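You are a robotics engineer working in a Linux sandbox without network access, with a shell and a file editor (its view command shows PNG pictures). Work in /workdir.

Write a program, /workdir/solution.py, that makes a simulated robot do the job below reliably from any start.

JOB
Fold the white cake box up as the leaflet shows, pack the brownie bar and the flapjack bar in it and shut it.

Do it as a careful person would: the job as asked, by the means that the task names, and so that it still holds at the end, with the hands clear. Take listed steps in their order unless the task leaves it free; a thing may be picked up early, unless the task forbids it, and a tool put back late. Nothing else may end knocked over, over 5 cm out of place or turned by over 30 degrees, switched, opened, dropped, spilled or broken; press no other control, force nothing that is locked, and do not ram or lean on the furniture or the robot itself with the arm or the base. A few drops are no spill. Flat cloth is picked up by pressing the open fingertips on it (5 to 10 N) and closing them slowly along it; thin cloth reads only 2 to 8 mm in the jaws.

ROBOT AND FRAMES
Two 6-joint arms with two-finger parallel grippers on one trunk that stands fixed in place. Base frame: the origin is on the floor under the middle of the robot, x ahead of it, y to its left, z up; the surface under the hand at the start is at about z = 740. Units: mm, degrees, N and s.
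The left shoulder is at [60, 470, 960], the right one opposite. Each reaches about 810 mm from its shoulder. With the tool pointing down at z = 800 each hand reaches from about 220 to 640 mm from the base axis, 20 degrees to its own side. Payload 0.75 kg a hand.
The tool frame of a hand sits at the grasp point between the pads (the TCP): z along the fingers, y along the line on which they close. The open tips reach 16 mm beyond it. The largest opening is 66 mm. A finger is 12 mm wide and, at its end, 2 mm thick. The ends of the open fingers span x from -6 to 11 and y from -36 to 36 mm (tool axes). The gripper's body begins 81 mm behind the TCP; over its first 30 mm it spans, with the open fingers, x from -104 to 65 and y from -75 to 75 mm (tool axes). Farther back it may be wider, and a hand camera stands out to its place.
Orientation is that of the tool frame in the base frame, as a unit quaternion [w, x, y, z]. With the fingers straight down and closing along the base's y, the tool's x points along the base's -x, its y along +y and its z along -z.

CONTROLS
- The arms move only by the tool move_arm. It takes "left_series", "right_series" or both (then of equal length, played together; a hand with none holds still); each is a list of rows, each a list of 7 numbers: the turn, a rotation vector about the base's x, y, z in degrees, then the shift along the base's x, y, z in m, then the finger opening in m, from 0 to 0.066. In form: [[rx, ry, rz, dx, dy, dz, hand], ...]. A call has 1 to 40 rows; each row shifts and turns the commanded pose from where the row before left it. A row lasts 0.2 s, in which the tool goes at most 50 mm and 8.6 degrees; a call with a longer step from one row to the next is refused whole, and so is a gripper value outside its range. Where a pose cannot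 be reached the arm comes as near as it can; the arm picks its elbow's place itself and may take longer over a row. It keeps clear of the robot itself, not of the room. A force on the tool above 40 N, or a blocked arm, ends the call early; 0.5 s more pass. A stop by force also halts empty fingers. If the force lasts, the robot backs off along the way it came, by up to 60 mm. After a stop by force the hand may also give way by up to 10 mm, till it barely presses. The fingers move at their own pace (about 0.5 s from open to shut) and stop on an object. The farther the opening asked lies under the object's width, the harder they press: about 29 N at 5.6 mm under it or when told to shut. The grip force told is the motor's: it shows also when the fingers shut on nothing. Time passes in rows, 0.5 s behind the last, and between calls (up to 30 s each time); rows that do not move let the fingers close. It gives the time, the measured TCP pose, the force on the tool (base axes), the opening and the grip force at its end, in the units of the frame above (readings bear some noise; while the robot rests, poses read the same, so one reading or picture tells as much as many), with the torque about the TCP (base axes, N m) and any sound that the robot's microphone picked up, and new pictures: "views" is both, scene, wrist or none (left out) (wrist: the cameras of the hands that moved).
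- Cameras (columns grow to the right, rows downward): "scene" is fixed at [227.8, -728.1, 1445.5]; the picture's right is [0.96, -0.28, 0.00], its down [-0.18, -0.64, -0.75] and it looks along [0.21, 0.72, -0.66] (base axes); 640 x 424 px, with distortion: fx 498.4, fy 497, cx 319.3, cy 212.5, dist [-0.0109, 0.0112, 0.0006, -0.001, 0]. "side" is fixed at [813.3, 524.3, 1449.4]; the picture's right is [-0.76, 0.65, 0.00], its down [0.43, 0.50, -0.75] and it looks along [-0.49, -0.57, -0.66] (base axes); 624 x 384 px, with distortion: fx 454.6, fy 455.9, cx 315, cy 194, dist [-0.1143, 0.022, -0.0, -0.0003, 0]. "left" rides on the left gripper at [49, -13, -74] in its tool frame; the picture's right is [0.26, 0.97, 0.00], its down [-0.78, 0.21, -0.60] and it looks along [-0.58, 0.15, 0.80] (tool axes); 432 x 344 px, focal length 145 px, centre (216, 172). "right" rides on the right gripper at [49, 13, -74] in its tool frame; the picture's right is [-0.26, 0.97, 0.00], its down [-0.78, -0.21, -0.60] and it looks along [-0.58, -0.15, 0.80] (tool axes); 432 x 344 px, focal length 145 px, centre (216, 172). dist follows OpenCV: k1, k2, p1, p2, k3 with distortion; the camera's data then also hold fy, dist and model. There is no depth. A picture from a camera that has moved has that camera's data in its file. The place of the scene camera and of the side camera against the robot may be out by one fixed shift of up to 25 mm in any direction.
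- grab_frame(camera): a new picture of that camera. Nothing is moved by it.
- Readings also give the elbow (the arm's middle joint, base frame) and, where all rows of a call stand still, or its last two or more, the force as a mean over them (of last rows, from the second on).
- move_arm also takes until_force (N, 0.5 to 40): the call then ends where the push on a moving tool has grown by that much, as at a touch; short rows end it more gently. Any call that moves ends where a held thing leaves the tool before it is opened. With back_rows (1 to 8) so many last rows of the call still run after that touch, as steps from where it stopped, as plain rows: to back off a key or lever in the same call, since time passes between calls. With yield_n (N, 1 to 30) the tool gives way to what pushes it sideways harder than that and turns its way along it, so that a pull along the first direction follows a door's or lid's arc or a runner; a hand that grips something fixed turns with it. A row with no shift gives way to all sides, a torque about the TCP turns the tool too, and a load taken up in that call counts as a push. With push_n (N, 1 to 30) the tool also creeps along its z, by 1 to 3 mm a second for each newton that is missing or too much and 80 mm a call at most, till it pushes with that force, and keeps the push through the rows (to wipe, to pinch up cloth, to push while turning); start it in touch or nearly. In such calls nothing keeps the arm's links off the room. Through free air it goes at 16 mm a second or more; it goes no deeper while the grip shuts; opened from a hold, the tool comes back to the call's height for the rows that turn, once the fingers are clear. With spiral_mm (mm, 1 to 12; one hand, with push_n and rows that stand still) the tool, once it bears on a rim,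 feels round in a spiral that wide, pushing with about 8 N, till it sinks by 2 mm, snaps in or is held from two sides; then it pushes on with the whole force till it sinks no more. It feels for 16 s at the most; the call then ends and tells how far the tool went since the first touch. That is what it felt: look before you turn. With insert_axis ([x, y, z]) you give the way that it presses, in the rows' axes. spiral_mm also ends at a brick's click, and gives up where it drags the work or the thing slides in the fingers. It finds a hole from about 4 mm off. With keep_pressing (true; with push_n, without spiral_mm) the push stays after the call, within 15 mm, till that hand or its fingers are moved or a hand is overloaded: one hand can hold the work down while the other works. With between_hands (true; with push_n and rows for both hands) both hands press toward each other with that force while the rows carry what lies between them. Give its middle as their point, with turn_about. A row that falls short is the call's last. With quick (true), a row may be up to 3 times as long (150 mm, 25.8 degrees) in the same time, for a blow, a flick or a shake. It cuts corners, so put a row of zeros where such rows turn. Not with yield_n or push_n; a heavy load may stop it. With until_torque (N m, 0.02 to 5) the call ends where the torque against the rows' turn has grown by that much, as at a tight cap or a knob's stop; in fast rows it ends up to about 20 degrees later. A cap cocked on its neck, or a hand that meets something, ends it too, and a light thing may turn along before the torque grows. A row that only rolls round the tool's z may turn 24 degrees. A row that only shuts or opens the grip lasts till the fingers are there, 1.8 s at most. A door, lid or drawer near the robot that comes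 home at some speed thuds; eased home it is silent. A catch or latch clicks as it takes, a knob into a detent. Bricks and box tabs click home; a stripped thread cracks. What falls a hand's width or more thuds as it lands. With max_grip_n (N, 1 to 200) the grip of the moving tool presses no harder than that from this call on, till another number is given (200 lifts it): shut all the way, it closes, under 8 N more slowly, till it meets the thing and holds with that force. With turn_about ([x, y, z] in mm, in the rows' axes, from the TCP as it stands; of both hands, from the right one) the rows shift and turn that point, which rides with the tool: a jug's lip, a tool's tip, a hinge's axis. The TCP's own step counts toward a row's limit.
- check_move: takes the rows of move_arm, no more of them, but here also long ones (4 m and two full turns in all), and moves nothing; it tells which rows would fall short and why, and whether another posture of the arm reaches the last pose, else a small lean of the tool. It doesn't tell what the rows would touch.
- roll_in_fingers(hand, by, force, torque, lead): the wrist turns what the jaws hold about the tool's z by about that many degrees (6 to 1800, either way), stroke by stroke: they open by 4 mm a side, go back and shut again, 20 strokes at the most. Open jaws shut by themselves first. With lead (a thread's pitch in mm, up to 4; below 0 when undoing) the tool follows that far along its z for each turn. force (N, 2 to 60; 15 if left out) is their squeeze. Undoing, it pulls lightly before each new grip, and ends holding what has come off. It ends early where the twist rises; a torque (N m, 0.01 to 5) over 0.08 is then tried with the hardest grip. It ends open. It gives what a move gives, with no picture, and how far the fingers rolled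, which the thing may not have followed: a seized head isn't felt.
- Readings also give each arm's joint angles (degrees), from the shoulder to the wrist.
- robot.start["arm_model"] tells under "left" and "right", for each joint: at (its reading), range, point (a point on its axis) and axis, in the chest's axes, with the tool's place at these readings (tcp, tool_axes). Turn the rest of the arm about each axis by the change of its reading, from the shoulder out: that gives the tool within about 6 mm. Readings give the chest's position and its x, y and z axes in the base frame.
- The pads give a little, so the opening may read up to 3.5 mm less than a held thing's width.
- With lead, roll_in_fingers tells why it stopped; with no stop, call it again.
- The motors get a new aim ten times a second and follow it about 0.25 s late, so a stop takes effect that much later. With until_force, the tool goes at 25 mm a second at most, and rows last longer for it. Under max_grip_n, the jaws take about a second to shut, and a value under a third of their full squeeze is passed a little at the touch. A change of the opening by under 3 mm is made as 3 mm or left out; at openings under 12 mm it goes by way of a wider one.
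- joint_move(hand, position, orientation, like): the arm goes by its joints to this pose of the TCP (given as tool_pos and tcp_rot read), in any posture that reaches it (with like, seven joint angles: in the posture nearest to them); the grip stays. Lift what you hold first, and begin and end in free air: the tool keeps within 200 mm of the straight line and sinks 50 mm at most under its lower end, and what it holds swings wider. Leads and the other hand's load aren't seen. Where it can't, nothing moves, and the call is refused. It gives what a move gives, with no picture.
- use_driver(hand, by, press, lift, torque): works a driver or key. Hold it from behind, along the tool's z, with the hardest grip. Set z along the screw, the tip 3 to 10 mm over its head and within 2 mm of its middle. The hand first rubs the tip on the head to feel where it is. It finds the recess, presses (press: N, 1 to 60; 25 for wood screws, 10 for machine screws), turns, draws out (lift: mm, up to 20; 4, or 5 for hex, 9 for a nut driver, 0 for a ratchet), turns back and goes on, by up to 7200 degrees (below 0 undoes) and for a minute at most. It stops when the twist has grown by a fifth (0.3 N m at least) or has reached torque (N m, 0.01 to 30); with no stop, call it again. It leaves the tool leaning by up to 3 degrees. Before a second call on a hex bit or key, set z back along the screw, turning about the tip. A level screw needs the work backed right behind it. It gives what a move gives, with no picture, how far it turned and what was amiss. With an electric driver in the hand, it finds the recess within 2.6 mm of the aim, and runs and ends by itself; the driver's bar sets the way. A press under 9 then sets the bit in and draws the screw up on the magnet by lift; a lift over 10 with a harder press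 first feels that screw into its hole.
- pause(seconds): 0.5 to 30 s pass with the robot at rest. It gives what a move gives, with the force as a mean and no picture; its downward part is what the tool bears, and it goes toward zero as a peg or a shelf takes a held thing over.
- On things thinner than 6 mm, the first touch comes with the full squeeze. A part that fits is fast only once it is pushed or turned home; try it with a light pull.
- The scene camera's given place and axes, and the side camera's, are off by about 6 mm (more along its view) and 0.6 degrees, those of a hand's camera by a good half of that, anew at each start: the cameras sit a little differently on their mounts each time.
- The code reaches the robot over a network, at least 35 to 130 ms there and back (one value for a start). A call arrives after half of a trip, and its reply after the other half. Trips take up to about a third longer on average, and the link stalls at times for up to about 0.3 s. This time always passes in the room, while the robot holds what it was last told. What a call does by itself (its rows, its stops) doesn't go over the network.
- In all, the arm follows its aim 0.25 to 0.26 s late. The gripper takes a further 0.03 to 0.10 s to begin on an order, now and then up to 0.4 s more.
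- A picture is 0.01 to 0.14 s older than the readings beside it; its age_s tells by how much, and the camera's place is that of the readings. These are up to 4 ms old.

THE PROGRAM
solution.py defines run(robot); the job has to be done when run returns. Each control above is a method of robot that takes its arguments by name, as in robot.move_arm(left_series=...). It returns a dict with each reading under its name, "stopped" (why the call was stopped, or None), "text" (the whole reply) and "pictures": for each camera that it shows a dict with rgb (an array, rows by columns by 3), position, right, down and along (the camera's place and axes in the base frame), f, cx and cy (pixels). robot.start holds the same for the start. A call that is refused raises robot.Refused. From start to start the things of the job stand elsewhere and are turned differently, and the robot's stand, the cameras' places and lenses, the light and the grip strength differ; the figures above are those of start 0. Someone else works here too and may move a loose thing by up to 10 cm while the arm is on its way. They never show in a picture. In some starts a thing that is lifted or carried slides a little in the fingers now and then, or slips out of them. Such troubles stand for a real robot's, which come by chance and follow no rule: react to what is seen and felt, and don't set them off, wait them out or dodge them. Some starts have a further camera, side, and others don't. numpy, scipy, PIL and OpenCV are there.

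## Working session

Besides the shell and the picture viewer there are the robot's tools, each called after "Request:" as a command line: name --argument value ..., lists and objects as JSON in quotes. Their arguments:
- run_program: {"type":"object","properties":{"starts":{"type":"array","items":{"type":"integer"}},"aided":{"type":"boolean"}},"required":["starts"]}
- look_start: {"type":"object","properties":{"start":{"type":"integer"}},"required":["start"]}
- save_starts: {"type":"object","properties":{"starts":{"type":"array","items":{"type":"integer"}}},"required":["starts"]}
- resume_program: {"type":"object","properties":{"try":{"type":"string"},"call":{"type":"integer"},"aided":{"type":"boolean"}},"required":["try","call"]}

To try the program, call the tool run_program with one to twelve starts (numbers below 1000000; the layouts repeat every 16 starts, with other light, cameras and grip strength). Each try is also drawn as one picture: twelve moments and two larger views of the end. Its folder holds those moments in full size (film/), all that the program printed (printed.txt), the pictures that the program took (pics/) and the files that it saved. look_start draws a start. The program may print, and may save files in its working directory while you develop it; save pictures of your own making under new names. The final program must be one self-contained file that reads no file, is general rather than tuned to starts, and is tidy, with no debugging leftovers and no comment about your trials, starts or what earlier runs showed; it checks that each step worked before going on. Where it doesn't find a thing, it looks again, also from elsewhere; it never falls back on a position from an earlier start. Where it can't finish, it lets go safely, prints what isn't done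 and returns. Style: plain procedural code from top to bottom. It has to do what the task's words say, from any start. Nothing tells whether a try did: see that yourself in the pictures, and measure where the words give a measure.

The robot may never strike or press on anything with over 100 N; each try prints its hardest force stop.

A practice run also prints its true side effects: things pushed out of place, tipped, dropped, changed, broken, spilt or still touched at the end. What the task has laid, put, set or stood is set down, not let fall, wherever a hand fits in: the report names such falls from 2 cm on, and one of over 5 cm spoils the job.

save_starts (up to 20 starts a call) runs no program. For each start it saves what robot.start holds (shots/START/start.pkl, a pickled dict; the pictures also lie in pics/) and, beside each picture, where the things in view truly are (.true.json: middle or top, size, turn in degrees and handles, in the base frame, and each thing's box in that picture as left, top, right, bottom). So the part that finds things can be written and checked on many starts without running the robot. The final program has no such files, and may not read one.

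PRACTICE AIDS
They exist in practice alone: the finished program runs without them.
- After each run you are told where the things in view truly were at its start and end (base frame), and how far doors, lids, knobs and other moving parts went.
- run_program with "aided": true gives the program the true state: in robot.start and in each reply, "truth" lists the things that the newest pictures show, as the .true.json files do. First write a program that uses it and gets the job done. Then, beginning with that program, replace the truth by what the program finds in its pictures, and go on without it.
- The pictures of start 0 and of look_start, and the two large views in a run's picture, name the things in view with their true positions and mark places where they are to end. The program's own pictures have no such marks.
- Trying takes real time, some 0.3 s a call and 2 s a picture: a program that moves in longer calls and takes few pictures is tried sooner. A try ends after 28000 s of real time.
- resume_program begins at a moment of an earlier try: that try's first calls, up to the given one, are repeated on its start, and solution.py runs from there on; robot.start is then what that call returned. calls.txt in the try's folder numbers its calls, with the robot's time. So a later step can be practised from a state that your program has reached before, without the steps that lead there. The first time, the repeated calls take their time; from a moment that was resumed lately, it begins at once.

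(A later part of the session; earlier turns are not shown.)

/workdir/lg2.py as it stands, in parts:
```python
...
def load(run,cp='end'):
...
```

```bash
cd /workdir; sed -n '/STEP 17/,/STEP 19/p' runs/076_start17/out.txt | cut -c1-150; cat > t17.py <<'E'
exec(open('lg2.py').read())
V=load('076_start17'); ims=[]
for k in [(542,'left'),(545,'left'),(541,'scene')]:
    v=V[k]; a=v['rgb'][...,::-1].astype('u1'); m=np.dstack([v['brownie']*255,v['table']*120,v['card']*255]).astype('u1'); m[v['flapjack']]=(0,255,255)
    ims.append(np.vstack([cv2.resize(a,(432,344)),cv2.resize(m,(432,344))]))
cv2.imwrite('v/a.png',np.hstack(ims))
E
python3 t17.py
```

```text
STEP 17 shift_box ok call 326 t=637 cpu=1 peak 20 l shift_box:1213>take_front:1203 | 
  #331 located [390.4  99.9   0.4] dbox [-3.4  0.1 -0.4] bare 0.000 | 
  RETRY lift_flap RW 1
  #344 located [389.4 100.5   0.3] dbox [-2.4  0.5 -0.3] bare 0.000 | 
  RETRY lift_flap RW 2
  #355 located [389.8 101.3   0.4] dbox [-2.8  0.7 -0.4] bare 0.000 | 
  RETRY lift_flap RW 3
  #366 located [390.1 102.2   0.3] dbox [-3.1  0.8 -0.3] bare 0.000 | 
  RETRY lift_flap RW 4
  #380 located [390.6 103.9   0.2] dbox [-2.6  0.1 -0.2] bare 0.000 | RW=9
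STEP 18 lift_flap RW ok call 387 t=721 cpu=1 peak 37 r lift_flap:1006 | RW=17
  #392 located [392.  104.8   0.2] dbox [-2.   0.2 -0.2] bare 0.000 | 
  RETRY lift_flap LW 1
  #404 located [392.1 104.2   0.3] dbox [-2.1 -0.2 -0.3] bare 0.000 | LW=10
STEP 19 lift_flap LW ok call 414 t=757 cpu=0 peak 32 r lift_flap:1006 | LW=24Traceback (most recent call last):
  File "/workdir/t17.py", line 4, in <module>
    v=V[k]; a=v['rgb'][...,::-1].astype('u1'); m=np.dstack([v['brownie']*255,v['table']*120,v['card']*255]).astype('u1'); m[v['flapjack']]=(0,255,255)
      ~^^^
KeyError: (541, 'scene')
```

View /workdir/v/a.png

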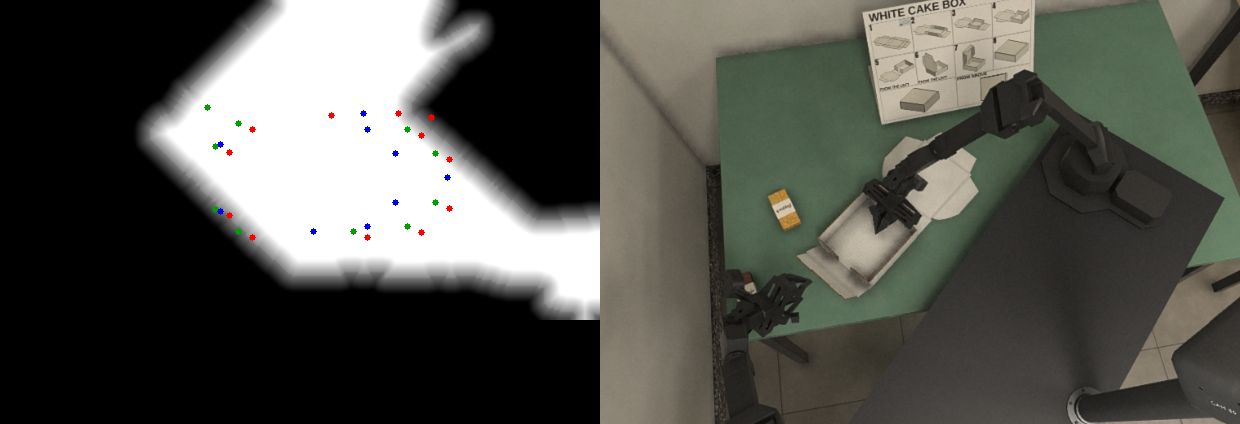

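```bash
cd /workdir; sed -i "s/(541,'scene')/(539,'scene')/" t17.py; python3 t17.py
```

```text
(no output)
```

View /workdir/v/a.png

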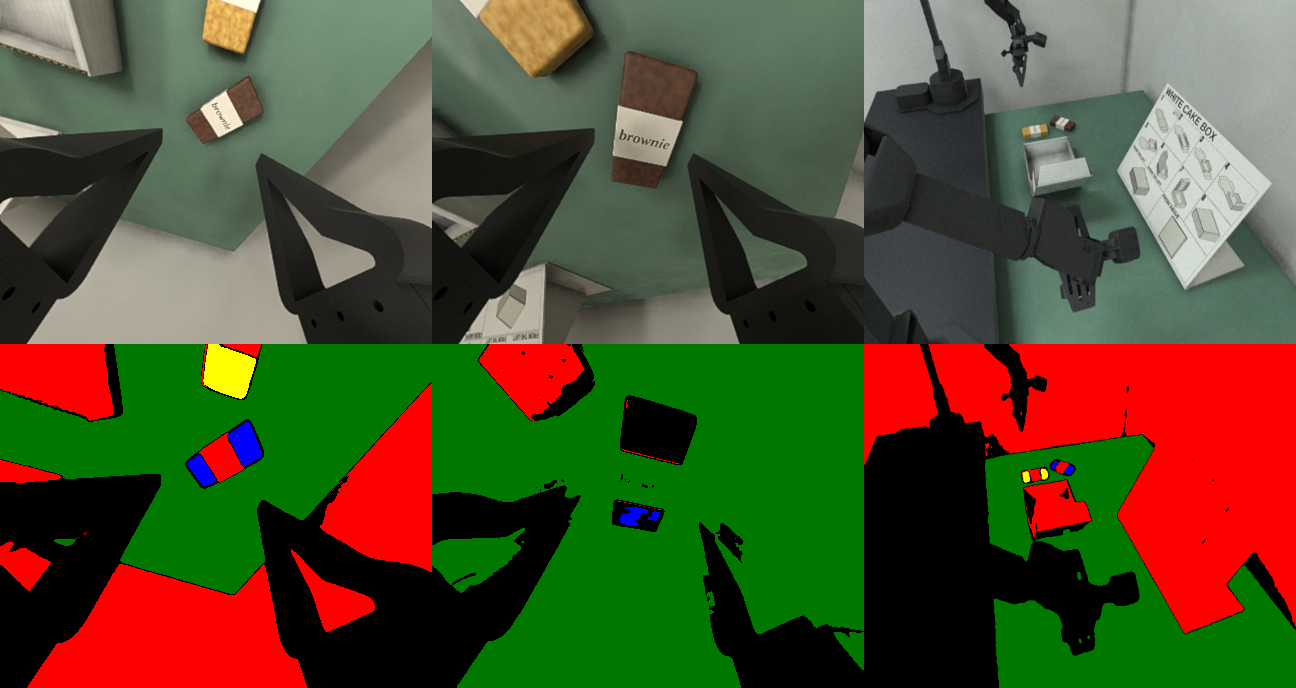

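```bash
cd /workdir && cat b2.sh && wc -l src/* && cat src/1core.py
```

```text
#!/bin/bash
# b2.sh [exp]: build the final program, or the program with the harness and an experiment
cd /workdir; cat src/*.py > solution.py
if [ -n "$1" ]; then n=$(wc -l < solution.py); { echo "HARNESS = $n"; cat dev2.py; echo "$1"; } >> solution.py; fi
python3 -m py_compile solution.py; python3 -m pyflakes solution.py 2>/dev/null | head
  321 src/1core.py
  350 src/2vis.py
  280 src/3bars.py
  407 src/4fold.py
   61 src/5run.py
 1419 total
"""Fold the white cake box, pack the brownie bar and the flapjack bar in it, and shut it."""

import itertools

import numpy as np
import cv2
from scipy.ndimage import map_coordinates
from scipy.optimize import least_squares
from scipy.spatial.transform import Rotation

# ---------------------------------------------------------------- geometry

HANDS = ("left", "right")
TABLE = 740.0
TIP = np.array([3.5, 0.0, 16.0])            # middle of the shut fingers' edge, tool frame
JOINTS = [0, 1, 3, 4, 5, 6]                 # the readings list a fixed joint too
STIFFNESS = np.array([200.0, 260, 230, 70, 150, 70])    # N m per radian at each joint
state = {}


class Failed(Exception):
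    """A step could not be carried through."""


def unit(v):
    v = np.asarray(v, float)
    return v / np.linalg.norm(v)


def turn(rotvec):
    return cv2.Rodrigues(np.asarray(rotvec, float))[0]


def rotvec(R):
    return Rotation.from_matrix(R).as_rotvec()


def frame(z, y):
    """Tool axes with the fingers along z, closing as nearly along y as can be."""
    z = unit(z)
    y = unit(y - z * np.dot(y, z))
    return np.column_stack([np.cross(y, z), y, z])


def read_pose(reply, hand):
    w, x, y, z = reply[hand + "_tcp_rot"]
    return np.array(reply[hand + "_tool_pos"], float), Rotation.from_quat([x, y, z, w]).as_matrix()


# ---------------------------------------------------------------- arm model

def forward(arm, q):
    """TCP, tool axes, joint points and joint axes at the joint angles q."""
    R, t, points, axes = np.eye(3), np.zeros(3), np.empty((6, 3)), np.empty((6, 3))
    for i in range(6):
        points[i], axes[i] = R @ arm["point"][i] + t, R @ arm["axis"][i]
        R = R @ turn(arm["axis"][i] * (q[i] - arm["at"][i]))
        t = points[i] - R @ arm["point"][i]
    return R @ arm["tcp"] + t, R @ arm["axes"], points, axes


def inverse(arm, p, R, q):
    """Joint angles near q for a pose, and the distance that is left."""
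    q, (low, high) = q.copy(), arm["range"].T
    for _ in range(40):
        p0, R0, points, axes = forward(arm, q)
        error = np.concatenate([p - p0, 200 * cv2.Rodrigues(R @ R0.T)[0].ravel()])
        if np.abs(error).max() < 0.01:
            break
        J = np.vstack([np.cross(axes, p0 - points).T, 200 * axes.T])
        while True:     # joints at the end of their range are left out, one by one
            step = np.linalg.solve(J.T @ J + np.eye(6), J.T @ error)
            blocked = np.abs(step) * np.where(step < 0, q <= low, q >= high)
            if blocked.max() < 1e-9:
                break
            J[:, blocked.argmax()] = 0
        q = np.clip(q + step * min(1, 0.4 / (np.abs(step).max() + 1e-12)), low, high)
    return q, np.linalg.norm(error)


def gravity(arm, q):
    """Rough torque of the arm's own weight at each joint, N m."""
    p, R, points, axes = forward(arm, q)
    masses = ((1, 0.8, 0.3 * points[1] + 0.7 * points[2]), (2, 0.32, (points[2] + points[3]) / 2),
              (3, 0.41, 0.3 * points[3] + 0.7 * points[4]), (4, 0.12, (points[4] + points[5]) / 2),
              (5, 0.6, p + R @ [-20, 0, -105]))
    torque = np.zeros(6)
    for last, mass, at in masses:
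        lever = at - points[:last + 1]
        torque[:last + 1] += 0.00981 * mass * (axes[:last + 1, 1] * lever[:, 0] - axes[:last + 1, 0] * lever[:, 1])
    return torque


def true_pose(arm, q, cal=None):
    """Where the TCP really is at the joint readings q.  cal: joint zeros, tilt and shift of the foot, camera mount."""
    cal = arm["cal"] if cal is None else cal
    p, R = forward(arm, q + np.radians(cal[:6]))[:2]
    tilt, foot = turn(np.radians(cal[6:9])), arm["point"][1]
    return foot + tilt @ (p - foot) + cal[9:12], tilt @ R


def joints_for(arm, p, R, q):
    """Joint readings at which the TCP really has this pose."""
    cal = arm["cal"]
    tilt, foot, zero = turn(np.radians(cal[6:9])), arm["point"][1], np.radians(cal[:6])
    q, left = inverse(arm, foot + tilt.T @ (p - foot - cal[9:12]), tilt.T @ R, q + zero)
    return q - zero, left


def take_readings(reply):
    state["clicks"] += str(reply.get("heard")).count("click")
    for hand in HANDS:
        arm = state[hand]
        if hand + "_tool_pos" in reply:
            q = np.radians(np.array(reply[hand + "_joint angles"])[JOINTS])
            p, R = read_pose(reply, hand)
            for _ in range(2):
                p0, R0, points, axes = forward(arm, q)
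                J = np.vstack([np.cross(axes, p0 - points).T, 80 * axes.T])
                q = q + np.linalg.solve(J.T @ J + 1500 * np.eye(6), J.T @ np.r_[p - p0, 80 * rotvec(R @ R0.T)])
            arm["q"], arm["width"] = q, reply[hand + "_width"]
    return reply


def set_up(robot):
    state.clear()
    state.update(robot=robot, folds={}, rolled=False, clicks=0, attempt=0, firmness=1.0)
    start = robot.start
    chest = np.array([0, 0, round(start["chest position"][2])])
    for hand in HANDS:
        model = start["arm_model"][hand]
        state[hand] = {
            "at": np.radians(np.array(model["at"])[JOINTS]),
            "range": np.radians(np.array(model["range"])[JOINTS]),
            "point": np.array(model["point"])[JOINTS] + chest,
            "axis": np.array([unit(a) for a in np.array(model["axis"])[JOINTS]]),
            "tcp": np.array(model["tcp"]) + chest,
            "axes": Rotation.from_matrix(np.array(model["tool_axes"]).T).as_matrix(),
            "cal": np.zeros(18),
            "lead": np.zeros((2, 6)),
            "push": np.zeros(3),
            "astray": False,
            "opening": float(start[hand + "_width"])}
        state[hand]["range"][2, 0] = 0.35       # the elbow is never quite stretched
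    take_readings(start)
    for hand in HANDS:
        arm = state[hand]
        arm["aim"] = arm["q"] + dead_band(arm, arm["q"]).mean(0)
        arm["goal"] = true_pose(arm, arm["q"])


# ---------------------------------------------------------------- motion

def dead_band(arm, q):
    """How far the command has to lead each joint to move it down (row 0) and up (row 1)."""
    torque = gravity(arm, q)
    sag = -torque * [0, 0.21, 0.12, 0.5, 0.1, 0]
    friction = np.array([0.18, 0.45 + 0.1 * abs(torque[1]), 0.55, 0.2, 0.27, 0.25])
    return np.radians([sag - friction, sag + friction]) + arm["lead"]


def interpolate(hand, way, step, degrees):
    """Short steps from the hand's last goal through waypoints (position, axes, opening[, force of the fingertips])."""
    arm = state[hand]
    (p0, R0), w0, f0, poses = arm["goal"], arm["opening"], arm["push"], []
    for p, R, w, *force in way:
        p, R, w = p0 if p is None else np.asarray(p, float), R0 if R is None else R, w0 if w is None else w
        f = np.asarray(force[0], float) if force else np.zeros(3)
        rv = rotvec(R @ R0.T)
        a, b = p0 + R0 @ TIP, p + R @ TIP
        n = int(max(np.linalg.norm(b - a) / step, np.degrees(np.linalg.norm(rv)) / degrees, np.linalg.norm(f - f0) / 8)) + 1
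        for t in np.arange(1, n + 1) / n:
            Rt = turn(rv * t) @ R0
            poses.append((a + t * (b - a) - Rt @ TIP, Rt, w, f0 + t * (f - f0)))
        p0, R0, w0, f0 = p, R, w, f
    return poses


def force_lead(arm, q, force):
    """How far the command has to lead each joint for the fingertips to push with this force."""
    p, R, points, axes = forward(arm, q)
    return np.cross(axes, p + R @ TIP - points) @ force * state["firmness"] / 1000 / STIFFNESS


def rows_for(hand, poses):
    """move_arm rows that lead the joints through the poses, with their friction fed forward."""
    arm = state[hand]
    q, at, aim, rows = arm["q"], arm["q"].copy(), arm["aim"].copy(), []
    p0, R0 = forward(arm, aim)[:2]
    way, push = np.zeros(6), arm["push"]
    for p, R, w, force in poses:
        q, left = joints_for(arm, p, R, q)
        if left > 3 + 0.4 * max(0, (p + R @ TIP)[2] - TABLE - 20):
            raise Failed("the %s hand can't reach %s" % (hand, np.round(p)))
        band = dead_band(arm, q) + force_lead(arm, q, force)
        moved = np.abs(q - at) > np.radians([0.04, 0.05, 0.08, 0.15, 0.1, 0.2])
        urged = np.where(moved, q - at, force_lead(arm, q, force - push))
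        driven = np.abs(urged) > 0.0006
        way = np.where(driven, np.sign(urged), way)
        at, push = np.where(moved, q, at), force
        aim = np.where(driven, q + np.where(way > 0, band[1], band[0]), np.clip(aim, at + band[0], at + band[1]))
        p1, R1 = forward(arm, aim)[:2]
        rv = np.degrees(rotvec(R1 @ R0.T))
        n = int(max(np.linalg.norm(p1 - p0) / 48, np.linalg.norm(rv) / 8.4)) + 1
        rows += [[*(rv / n).tolist(), *((p1 - p0) / n / 1000).tolist(), min(66.0, max(0.0, float(w))) / 1000]] * n
        p0, R0 = p1, R1
    return rows, {"aim": aim, "wanted": q, "way": way, "goal": poses[-1][:2], "opening": poses[-1][2],
                  "push": poses[-1][3]}


def send(series, **options):
    """Play rows.  A stop leaves both arms' commands where the arms are; what follows it presses less firmly."""
    reply = take_readings(state["robot"].move_arm(**{hand + "_series": rows for hand, rows in series.items()}, **options))
    if reply["stopped"] or "out of reach" in reply["text"]:
        for arm in (state[hand] for hand in HANDS):
            arm.update(aim=arm["q"].copy(), goal=true_pose(arm, arm["q"]), push=np.zeros(3), astray=True,
                       lead=arm["lead"] - arm["lead"].mean(0))
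        state["firmness"] = max(0.5, state["firmness"] - 0.15)
        raise Failed(reply["stopped"] or "a row was out of reach")
    return reply


def move(left=None, right=None, step=25.0, degrees=6.0, free=True, views=None, **options):
    """Move the hands through their waypoints; in free air the friction estimate learns from the result."""
    series, plans = {}, {}
    for hand, way in (("left", left), ("right", right)):
        if way is not None:
            way = [way] if isinstance(way, tuple) else way
            series[hand], plans[hand] = rows_for(hand, interpolate(hand, way, step, degrees))
    count = max(len(rows) for rows in series.values()) + 1
    for rows in series.values():
        rows += [[0.0] * 6 + [rows[-1][6]]] * (count - len(rows))
    for first in range(0, count, 40):
        if views and first + 40 >= count:
            options["views"] = views
        reply = send({hand: rows[first:first + 40] for hand, rows in series.items()}, **options)
    for hand, plan in plans.items():
        arm = state[hand]
        arm.update(plan)
        if free and arm["astray"]:
            arm["aim"], arm["astray"] = arm["aim"] + arm["q"] - plan["wanted"], False
        elif free:
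            miss = np.clip(plan["wanted"] - arm["q"], -0.03, 0.03)
            arm["lead"] += miss * np.where(plan["way"] == [[-1], [1]], 0.8, 0.4) * (plan["way"] != 0)
    return reply


def bear(hand, force):
    """Let the fingertips, where they now touch, push with this force; returns the force read, friction included."""
    arm = state[hand]
    lead = force_lead(arm, arm["q"], force)
    band = dead_band(arm, arm["q"])
    aim = arm["q"] + lead + band.mean(0) + np.clip(lead / 0.003, -1, 1) * (band[1] - band[0]) / 2
    (p0, R0), (p1, R1) = forward(arm, arm["aim"])[:2], forward(arm, aim)[:2]
    row = [*(np.degrees(rotvec(R1 @ R0.T)) / 4).tolist(), *((p1 - p0) / 4000).tolist(), float(arm["opening"]) / 1000]
    reply = send({hand: [row] * 4})
    arm["aim"], arm["goal"], arm["push"] = aim, true_pose(arm, arm["q"]), np.asarray(force, float)
    return np.linalg.norm(reply[hand + "_wrist_force"])


def grip(hand, opening, force=200):
    """Set the opening and the limit of the squeeze; returns the width reached."""
    state[hand]["opening"] = opening
    return send({hand: [[0.0] * 6 + [opening / 1000]] * 2}, max_grip_n=force)[hand + "_width"]


def dwell(seconds=7.0):
    """Wait; a crease that is kept bent meanwhile sets."""
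    take_readings(state["robot"].pause(seconds=seconds))


def tip_of(hand):
    p, R = true_pose(state[hand], state[hand]["q"])
    return p + R @ TIP


def miss_of(hand):
    p, R = state[hand]["goal"]
    return tip_of(hand) - (p + R @ TIP)


def settle(*hands, within=1.2, tries=4):
    """Repeat the last goal till the fingertips are on it."""
    for _ in range(tries):
        off = [hand for hand in hands if np.linalg.norm(miss_of(hand)) > within]
        if not off:
            break
        move(**{hand: (None, None, None) for hand in off})


def posture(hand, pose):
    """Joint angles for a pose with the wrist bent the usual way, or None if it is out of reach."""
    arm = state[hand]
    for roll in (0.0, 2.0, -2.0):
        q, left = joints_for(arm, *pose[:2], np.array([0.9, 0.4, 1.3, 0.0, 1.0, roll]))
        if left < 0.5 and q[4] > 0.15 and abs(q[3]) < 2.4 and abs(q[5]) < 2.95:
            return q
    return None


def swing(hand, pose, start=None):
    """Waypoints that take the arm to a pose by its joints."""
    arm = state[hand]
    q0 = joints_for(arm, *(start or arm["goal"])[:2], arm["q"])[0]
    q1 = posture(hand, pose)
    if q1 is None:
        raise Failed("the %s hand can't reach %s" % (hand, np.round(pose[0])))
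    count = int(np.abs(q1 - q0).max() / 0.1) + 1
    return [(*true_pose(arm, q0 + (q1 - q0) * (i + 1) / count), pose[2]) for i in range(count)]


def raised(pose, height):
    """The pose with its fingertips at least this high over the table."""
    p, R = pose[:2]
    return p + [0, 0, max(0.0, TABLE + height - (p + R @ TIP)[2])], R, pose[2] if len(pose) > 2 else None


def travel(hand, pose, height=110.0, **options):
    """Go up to a safe height, across, and down to the pose."""
    up = raised(state[hand]["goal"], height)
    return move(**{hand: [up] + swing(hand, raised(pose, height), up) + [pose]}, step=35, degrees=8, **options)
```

```bash
cd /workdir && cat src/2vis.py
```

```text
# ---------------------------------------------------------------- the blank

# Box frame: origin under the middle of the floor, Y toward the front wall, X across, Z up.
CARD = 3.0
BASE = (0.0, 0.0, 0.0)                      # the pose (x, y, yaw) whose frame is the base's, lifted to the table
BAR = np.array([46.0, 100.0, 18.0])
BAR_OUTLINE = np.array([(-23, -50, 0), (23, -50, 0), (23, 50, 0), (-23, 50, 0)], float)
BAR_END = np.array([(-23, 19), (23, 19), (23, 50), (-23, 50)], float)


def panels():
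    """Each panel of the flat blank: its parent, the direction away from its hinge, and its corners from the hinge round."""
    def whole(*half):
        return list(half) + [(-x, y) for x, y in half[::-1]]

    table = {"floor": (None, (0, 0), whole((81.5, -86.7), (81.5, 86.7))),
             "front": ("floor", (0, 1), whole((83.3, 86.7), (83.3, 139.7))),
             "top": ("front", (0, 1), whole((83.3, 139.7), (83.3, 146.3))),
             "inner": ("top", (0, 1), whole((79.2, 146.3), (76.1, 198.8), (62, 198.8), (62, 201.7), (28, 201.7), (28, 198.8))),
             "back": ("floor", (0, -1), whole((81.8, -86.7), (81.8, -139.7))),
             "lid": ("back", (0, -1), whole((77.1, -139.7), (77.1, -303))),
             "flap": ("lid", (0, -1), whole((72.7, -303), (60.7, -347.9)))}
    ear = np.array([(83, 83.2), (83, 143.6), (123, 143.6), (133.1, 123.5), (133.1, 83.2)])
    wing = np.array([(77.1, -145.5), (91.7, -150.7), (106.6, -166.6), (122.4, -195.2), (122.4, -278.9), (77.1, -296.6)])
    for side in (-1, 1):
        table["side", side] = "floor", (side, 0), np.array([(81.5, -84), (135, -84), (135, 84), (81.5, 84)]) * [side, 1]
        table["wing", side] = "lid", (side, 0), wing * [side, 1]
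        for end in (-1, 1):
            table["ear", side, end] = ("side", side), (0, end), ear * [side, end]
    return {name: (parent, np.array([*outward, 0.0]), np.c_[corners, np.full(len(corners), CARD / 2)])
            for name, (parent, outward, corners) in table.items()}


def border(corners, spacing=6.0):
    """Points round a panel, with the border's direction at each."""
    points, along = [], []
    for a, b in zip(corners, np.roll(corners, -1, 0)):
        length = np.linalg.norm(b - a)
        if length > 10:
            for t in np.linspace(2.5 / length, 1 - 2.5 / length, max(2, int(length / spacing))):
                points.append(a + t * (b - a))
                along.append((b - a) / length)
    return np.array(points), np.array(along)


PANELS = panels()
BORDERS = {name: border(corners) for name, (_, _, corners) in PANELS.items()}


def place_of(pose):
    """Origin and axes of something that lies on the table at (x, y, yaw in degrees)."""
    return np.array([pose[0], pose[1], TABLE]), turn([0, 0, np.radians(pose[2])])


def to_base(pose, points):
    origin, axes = place_of(pose)
    return origin + np.asarray(points, float) @ axes.T


def from_base(pose, points):
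    origin, axes = place_of(pose)
    return (points - origin) @ axes


def folded(pose, folds):
    """Origin and axes that take each panel from the flat blank to its place, with the creases at these angles."""
    places = {"floor": place_of(pose)}
    for name, (parent, outward, corners) in PANELS.items():
        if parent:
            origin, axes = places[parent]
            bent = axes @ turn(np.array([outward[1], -outward[0], 0]) * np.radians(folds.get(name, 0)))
            places[name] = origin + (axes - bent) @ corners[0], bent
    return places


# ---------------------------------------------------------------- cameras

def views_in(reply):
    """The pictures of a reply, each with its camera's data and its pixels sorted by colour."""
    views = []
    for name, picture in (reply.get("pictures") or {}).items():
        view = {key: picture[key] for key in ("f", "fy", "cx", "cy", "dist") if key in picture}
        place = np.array(picture["position"], float)
        axes = Rotation.from_matrix(np.column_stack([picture["right"], picture["down"], picture["along"]])).as_matrix()
        if name in HANDS:
            arm = state[name]
            p, R = forward(arm, arm["q"])[:2]
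            place, axes = arm.setdefault("mount", (R.T @ (place - p), R.T @ axes))
            view["q"] = arm["q"].copy()
        else:
            state.setdefault(name, {"cal": np.zeros(6)})
        rgb = np.asarray(picture["rgb"], np.float32)
        soft = cv2.GaussianBlur(rgb, (0, 0), 1.2)
        light = soft.mean(2)
        bright = light > np.percentile(light, 92)
        tint = np.log((soft[..., 1] + 4) / (soft[..., 0] + 4))
        tint -= np.percentile(tint[bright], 30)
        blue = np.log((soft[..., 2] + 4) / (soft[..., 1] + 4))
        blue -= np.median(blue[bright & (np.abs(tint) < 0.05)])
        view.update(name=name, place=place, axes=axes, rgb=rgb, red=cv2.GaussianBlur(rgb[..., 0], (0, 0), 0.6),
                    table=(tint > 0.14) & (light > 25),
                    card=(np.abs(tint) < 0.08) & (light > 0.55 * np.percentile(light, 95)),
                    pale=(np.abs(tint) < 0.08) & (light > 0.36 * np.percentile(light, 95)),
                    brownie=(tint < -0.15) & (blue > -0.3) & (light > 20), flapjack=(tint < -0.06) & (blue < -0.4))
        views.append(view)
    return views


def camera_pose(view, cal=None):
    cal = state[view["name"]]["cal"] if cal is None else cal
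    p, R = true_pose(state[view["name"]], view["q"], cal) if "q" in view else (np.zeros(3), np.eye(3))
    return p + R @ (view["place"] + cal[-6:-3]), R @ turn(np.radians(cal[-3:])) @ view["axes"]


def project(view, points, pose=None):
    """Pixel (column, row) of each point; far outside the picture for points behind the camera."""
    place, axes = pose or camera_pose(view)
    local = (points - place) @ axes
    x, y = (local[..., :2] / np.maximum(local[..., 2:], 1e-3)).T
    if "dist" in view:
        k1, k2, p1, p2, k3 = view["dist"]
        r = np.minimum(x * x + y * y, 1.5)
        gain = 1 + k1 * r + k2 * r ** 2 + k3 * r ** 3
        x, y = x * gain + 2 * p1 * x * y + p2 * (r + 2 * x * x), y * gain + p1 * (r + 2 * y * y) + 2 * p2 * x * y
    return np.array([view["f"] * x + view["cx"], view.get("fy", view["f"]) * y + view["cy"]]).T - 0.5


def sample(image, pixels, order=1):
    pixels = pixels.clip(-9, 3000)
    return map_coordinates(image, [pixels[..., 1], pixels[..., 0]], output=np.float32, order=order, cval=0)


def table_grid(middle, reach, cell):
    """Points on the table round (x, y), rows along x and columns along y."""
    x, y = np.meshgrid(*(np.arange(m - r, m + r, cell) for m, r in zip(middle, reach)), indexing="ij")
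    return np.dstack([x, y, np.full(x.shape, TABLE)])


def best_match(seen, grid, shapes, margin, yaws):
    """Score and pose (x, y, yaw) at which `seen` is highest inside the shapes and lowest round them."""
    cell = grid[1, 0, 0] - grid[0, 0, 0]
    reach = int((np.linalg.norm(np.vstack(shapes), axis=1).max() + margin) / cell) + 1
    seen = np.pad(seen.astype(np.float32), reach)
    disc = cv2.getStructuringElement(cv2.MORPH_ELLIPSE, (2 * int(margin / cell) + 1,) * 2)
    best = (-np.inf, None)
    for yaw in yaws:
        inside = np.zeros((2 * reach + 1, 2 * reach + 1), np.uint8)
        for shape in shapes:
            corners = shape @ place_of((0, 0, yaw))[1][:2, :2].T / cell + reach
            cv2.fillPoly(inside, [np.round(corners[:, ::-1] * 16).astype(np.int32)], 1, shift=4)
        around = cv2.dilate(inside, disc) - inside
        score = cv2.matchTemplate(seen, (inside / inside.sum() - around / around.sum()).astype(np.float32), cv2.TM_CCORR)
        spot = np.unravel_index(score.argmax(), score.shape)
        if score[spot] > best[0]:
            best = (score[spot], np.array([*grid[spot][:2], yaw]))
    return best


def search_bar(views, name, near=None, floor=0.0):
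    """Score (1 at best) and pose of a bar's two coloured ends; its length lies along the pose's Y."""
    def match(grid, yaws):
        seen, count = 0.0, 0.0
        for view in views:
            low, high = (project(view, grid + [0, 0, floor + height]) for height in (1, BAR[2] - 1))
            colour = np.minimum(sample(view[name], low), sample(view[name], high))
            other = np.maximum(*(sample(view["table"] | view["card"], pixels) for pixels in (low, high)))
            weight = view["f"] / np.linalg.norm(grid - camera_pose(view)[0], axis=2)
            seen, count = seen + colour * weight, count + np.maximum(colour, other) * weight
        return best_match(seen / (count + 0.05), grid, [BAR_END, -BAR_END], 10, yaws)

    rough = match(table_grid(*((near[:2], (150, 150)) if near is not None else ((450, 0), (330, 560))), 4.0), range(0, 180, 10))[1]
    return match(table_grid(rough[:2], (75, 75), 1.0), rough[2] + np.arange(-10, 10.1, 1.0))


# ---------------------------------------------------------------- finding and measuring the box

def search_blank(views):
    """Score and rough pose of the flat blank: where its outline has card inside and table outside."""
    grid = table_grid((450, -100), (410, 700), 5.0)
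    seen = sum(sample(view["card"] * 1.0 - view["table"], project(view, grid), 0) for view in views)
    return best_match(np.clip(seen, -1.5, 1.5), grid, [corners[:, :2] for _, _, corners in PANELS.values()], 25, range(-80, 81, 4))


def silhouette(view, places, camera):
    """The pixels that the box covers."""
    mask = np.zeros(view["red"].shape, np.uint8)
    for name, (origin, axes) in places.items():
        corners = PANELS[name][2]
        ring = np.linspace(corners, np.roll(corners, -1, 0), 8, axis=1).reshape(-1, 3) @ axes.T + origin
        pixels = project(view, ring, camera).clip(-4000, 4000)
        cv2.fillPoly(mask, [np.round(pixels * 16).astype(np.int32)], 1, shift=4)
    return cv2.morphologyEx(mask, cv2.MORPH_CLOSE, np.ones((3, 3), np.uint8))


def find_edges(view, places, reach):
    """The points of the panels' outline that show as card against table within `reach` pixels, and where they show."""
    camera, edges = camera_pose(view), []
    covered = silhouette(view, places, camera)
    steps = np.arange(-reach - 4, reach + 4.01, 0.5)
    for name in PANELS:
        (origin, axes), (flat, along) = places[name], BORDERS[name]
        flat = flat + [0, 0, np.sign((camera[0] - origin) @ axes[:, 2] - CARD / 2)]
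        pixels = project(view, origin + flat @ axes.T, camera)
        normal = (project(view, origin + (flat + along) @ axes.T, camera) - pixels)[:, ::-1] * [-1, 1]
        normal /= np.linalg.norm(normal, axis=1)[:, None] + 1e-9
        normal *= (sample(covered, pixels - 3.5 * normal, 0) - sample(covered, pixels + 3.5 * normal, 0))[:, None]
        line = pixels[:, None] + steps[None, :, None] * normal[:, None]
        red = sample(view["red"], line)
        drop = (red[:, 7:-9] - red[:, 9:-7]) * sample(view["table"], line[:, 16:], 0) * sample(view["card"], line[:, :-16], 0)
        k = drop.argmax(1).clip(1, drop.shape[1] - 2)
        a, b, c = (drop[np.arange(len(k)), k + i] for i in (-1, 0, 1))
        found = (b > 8) & (a > 0) & (c > 0) & (b >= a) & (b >= c)
        offset = steps[k + 8] + 0.5 * np.clip(0.5 * (a - c) / np.minimum(a - 2 * b + c, -1e-6), -1, 1)
        edges.append((name, flat[found], (pixels + offset[:, None] * normal)[found], normal[found]))
    return edges


def edge_errors(view, edges, places, cal):
    points = np.vstack([places[name][0] + flat @ places[name][1].T for name, flat, _, _ in edges])
    seen, normal = (np.vstack([edge[i] for edge in edges]) for i in (2, 3))
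    return ((project(view, points, camera_pose(view, cal)) - seen) * normal).sum(1)


ARM_DOUBT = np.array([0.5, 0.5, 0.5, 2.5, 2.5, 2.5, 0.4, 0.4, 0.4, 5, 5, 3, 4, 4, 4, 0.7, 0.7, 0.7])
CAMERA_DOUBT = np.array([15, 15, 15, 0.7, 0.7, 0.7])


def fit_box(views, reaches, creases=(), calibrate=False):
    """Fit the box's pose and the angles of some creases, and if asked the errors of arms and cameras, to the pictures.

    Returns how many edge points of each picture agree with the fit."""
    def places_at(x):
        return folded(x[:3], {**state["folds"], **dict(zip(creases, x[3:]))})

    cameras = sorted({view["name"] for view in views}) if calibrate else []
    shape = 3 + len(creases)
    sizes = np.cumsum([shape] + [len(state[camera]["cal"]) for camera in cameras])
    slots = {camera: np.arange(sizes[i], sizes[i + 1]) for i, camera in enumerate(cameras)}
    x = np.concatenate([state["box"], [state["folds"].get(name, 0) for name in creases]] + [state[camera]["cal"] for camera in cameras])
    prior = np.concatenate([x[:shape], np.zeros(len(x) - shape)])
    doubt = np.concatenate([[30, 30, 10], [3] * len(creases)] + [ARM_DOUBT if camera in HANDS else CAMERA_DOUBT for camera in cameras])
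    for reach in reaches:
        scale = max(0.5, reach / 6)
        found = [find_edges(view, places_at(x), reach) for view in views]
        for _ in range(3):
            H, g, agreeing = np.diag(1.0 / doubt ** 2), (x - prior) / doubt ** 2, []
            trials = [places_at(y) for y in x[:shape] + 0.01 * np.eye(shape + 1, shape, -1)]
            for view, edges in zip(views, found):
                cal, slot = (x[slots[view["name"]]], slots[view["name"]]) if calibrate else (None, np.arange(0))
                errors = np.array([edge_errors(view, edges, places, cal) for places in trials]
                                  + [edge_errors(view, edges, trials[0], cal + step) for step in 0.01 * np.eye(len(slot))])
                e, J, slot = errors[0], (errors[1:] - errors[0]).T / 0.01, np.r_[0:shape, slot]
                weight = 1 / (1 + (e / scale) ** 2) / max(1.0, scale) ** 2
                H[np.ix_(slot, slot)] += J.T @ (J * weight[:, None])
                g[slot] += J.T @ (e * weight)
                agreeing.append(int((np.abs(e) < 1.5).sum()))
            x = x - np.linalg.solve(H, g)
        state["box"] = x[:3]
        state["folds"].update(zip(creases, x[3:shape]))
        for camera in cameras:
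            state[camera]["cal"] = x[slots[camera]]
    return np.array(agreeing)


def cover_of(views, poses):
    """For each pose of the box, as it is folded now, the shares of it that fall on card and on bare table."""
    points = []
    for name, (origin, axes) in folded(BASE, state["folds"]).items():
        rim = BORDERS[name][0][::3]
        inward = PANELS[name][2].mean(0) - rim
        points.append(origin + (rim + 6 * inward / np.linalg.norm(inward, axis=1)[:, None]) @ axes.T)
    points = np.vstack(points)
    placed = np.array([points @ place_of(pose)[1].T + [*pose[:2], 0] for pose in poses])
    pixels = [project(view, placed) for view in views]
    return [np.mean([sample(view[kind], spots, 0).mean(1) for view, spots in zip(views, pixels)], 0) for kind in ("pale", "table")]


def search_box(views):
    """The pose, within a good hand's width of the last, at which the box covers the most card and the least table."""
    pose = state["box"]
    for steps in ((20, 20, 6), (4, 4, 1.2)):
        poses = pose + np.array(list(itertools.product(range(-7, 8), repeat=3))) * steps
        card, table = cover_of(views, poses)
        pose = poses[np.argmax(card - 5 * table)]
    return pose


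def read_creases(views, creases):
    """Set a chain of creases to the angles at which their panels cover the most card and the least bare table."""
    moving = {creases[0]}
    for panel, (parent, _, _) in PANELS.items():
        if parent in moving:
            moving.add(panel)
    options = list(itertools.product(*(range(0, 121, 30 if name in ("top", "inner") else 6) for name in creases)))
    trials = [folded(state["box"], {**state["folds"], **dict(zip(creases, angles))}) for angles in options]
    scores = -3.0 * np.abs(np.array(options) - [state["folds"].get(name, 0) for name in creases]).sum(1)
    for view in views:
        camera = camera_pose(view)
        still = silhouette(view, {panel: trials[0][panel] for panel in PANELS if panel not in moving}, camera)
        evidence = (view["pale"] * over_table(view, camera) - view["table"] * 1.0) * (1 - cv2.dilate(still, np.ones((5, 5))))
        origin, axes = trials[0][creases[0]]
        pixel = np.linalg.norm(origin + axes @ PANELS[creases[0]][2].mean(0) - camera[0]) / view["f"]
        scores += [pixel ** 2 * (evidence * silhouette(view, {panel: places[panel] for panel in moving}, camera)).sum()
                   for places in trials]
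    state["folds"].update(zip(creases, options[scores.argmax()]))


def read_ear(view, name):
    """The angle at which an ear's top edge lies along a thin brown line, as the card's cut edges show; 0 if none does."""
    rgb = cv2.GaussianBlur(view["rgb"], (0, 0), 0.7)
    rgb /= np.median(rgb[view["card"]], 0) if view["card"].any() else 255
    brown = cv2.morphologyEx(np.maximum(rgb[..., 0] - rgb[..., 2], 0), cv2.MORPH_TOPHAT, np.ones((9, 9)))
    near = np.exp(-(cv2.distanceTransform((brown < 0.06).astype(np.uint8), cv2.DIST_L2, 3) / 3) ** 2)
    corners = PANELS[name][2]
    edge = np.vstack([np.linspace(corners[4], corners[3], 9)[2:], np.linspace(corners[3], corners[2], 5)[1:]])
    best = (0.45, 0)
    for angle in range(-45, 121, 5):
        origin, axes = folded(state["box"], {**state["folds"], name: angle})[name]
        for shift in itertools.product(range(-6, 7, 2), range(-6, 7, 2), [0]):
            best = max(best, (sample(near, project(view, origin + shift + edge @ axes.T)).mean(), angle))
    return best[1]


# ---------------------------------------------------------------- the table

TABLE_GRID = table_grid((450, -50), (400, 750), 5.0)


def map_table(views, covered):
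    """Keep how far each point is from the nearest one that isn't bare table; the covered outlines count as bare."""
    votes = sum(sample(view["table"] * 1.0 - view["pale"], project(view, TABLE_GRID), 0) for view in views)
    bare = (votes > 0).astype(np.uint8)
    for outline in covered:
        corners = np.round((outline[:, :2] - TABLE_GRID[0, 0, :2])[:, ::-1] / 5).astype(np.int32)
        cv2.polylines(cv2.fillPoly(bare, [corners], 1), [corners], True, 1, 5)
    bare = cv2.morphologyEx(cv2.morphologyEx(bare, cv2.MORPH_CLOSE, np.ones((5, 5))), cv2.MORPH_OPEN, np.ones((5, 5)))
    state["room"] = 5 * (cv2.distanceTransform(bare, cv2.DIST_L2, 5) - cv2.distanceTransform(1 - bare, cv2.DIST_L2, 5))


def room_at(points):
    """Distance from these points to the end of the bare table, below zero beyond it."""
    return sample(state["room"], (points[..., :2] - TABLE_GRID[0, 0, :2])[..., ::-1] / 5)


def over_table(view, camera):
    """The pixels that would show bare table if the box were gone."""
    rows, columns = np.indices(view["red"].shape)
    rays = np.dstack([columns - view["cx"], rows - view["cy"], np.full(rows.shape, view["f"])]) @ camera[1].T
    return 1.0 * (room_at(camera[0] + rays * (TABLE - camera[0][2]) / np.minimum(rays[..., 2:], -1e-3)) > 15)
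```

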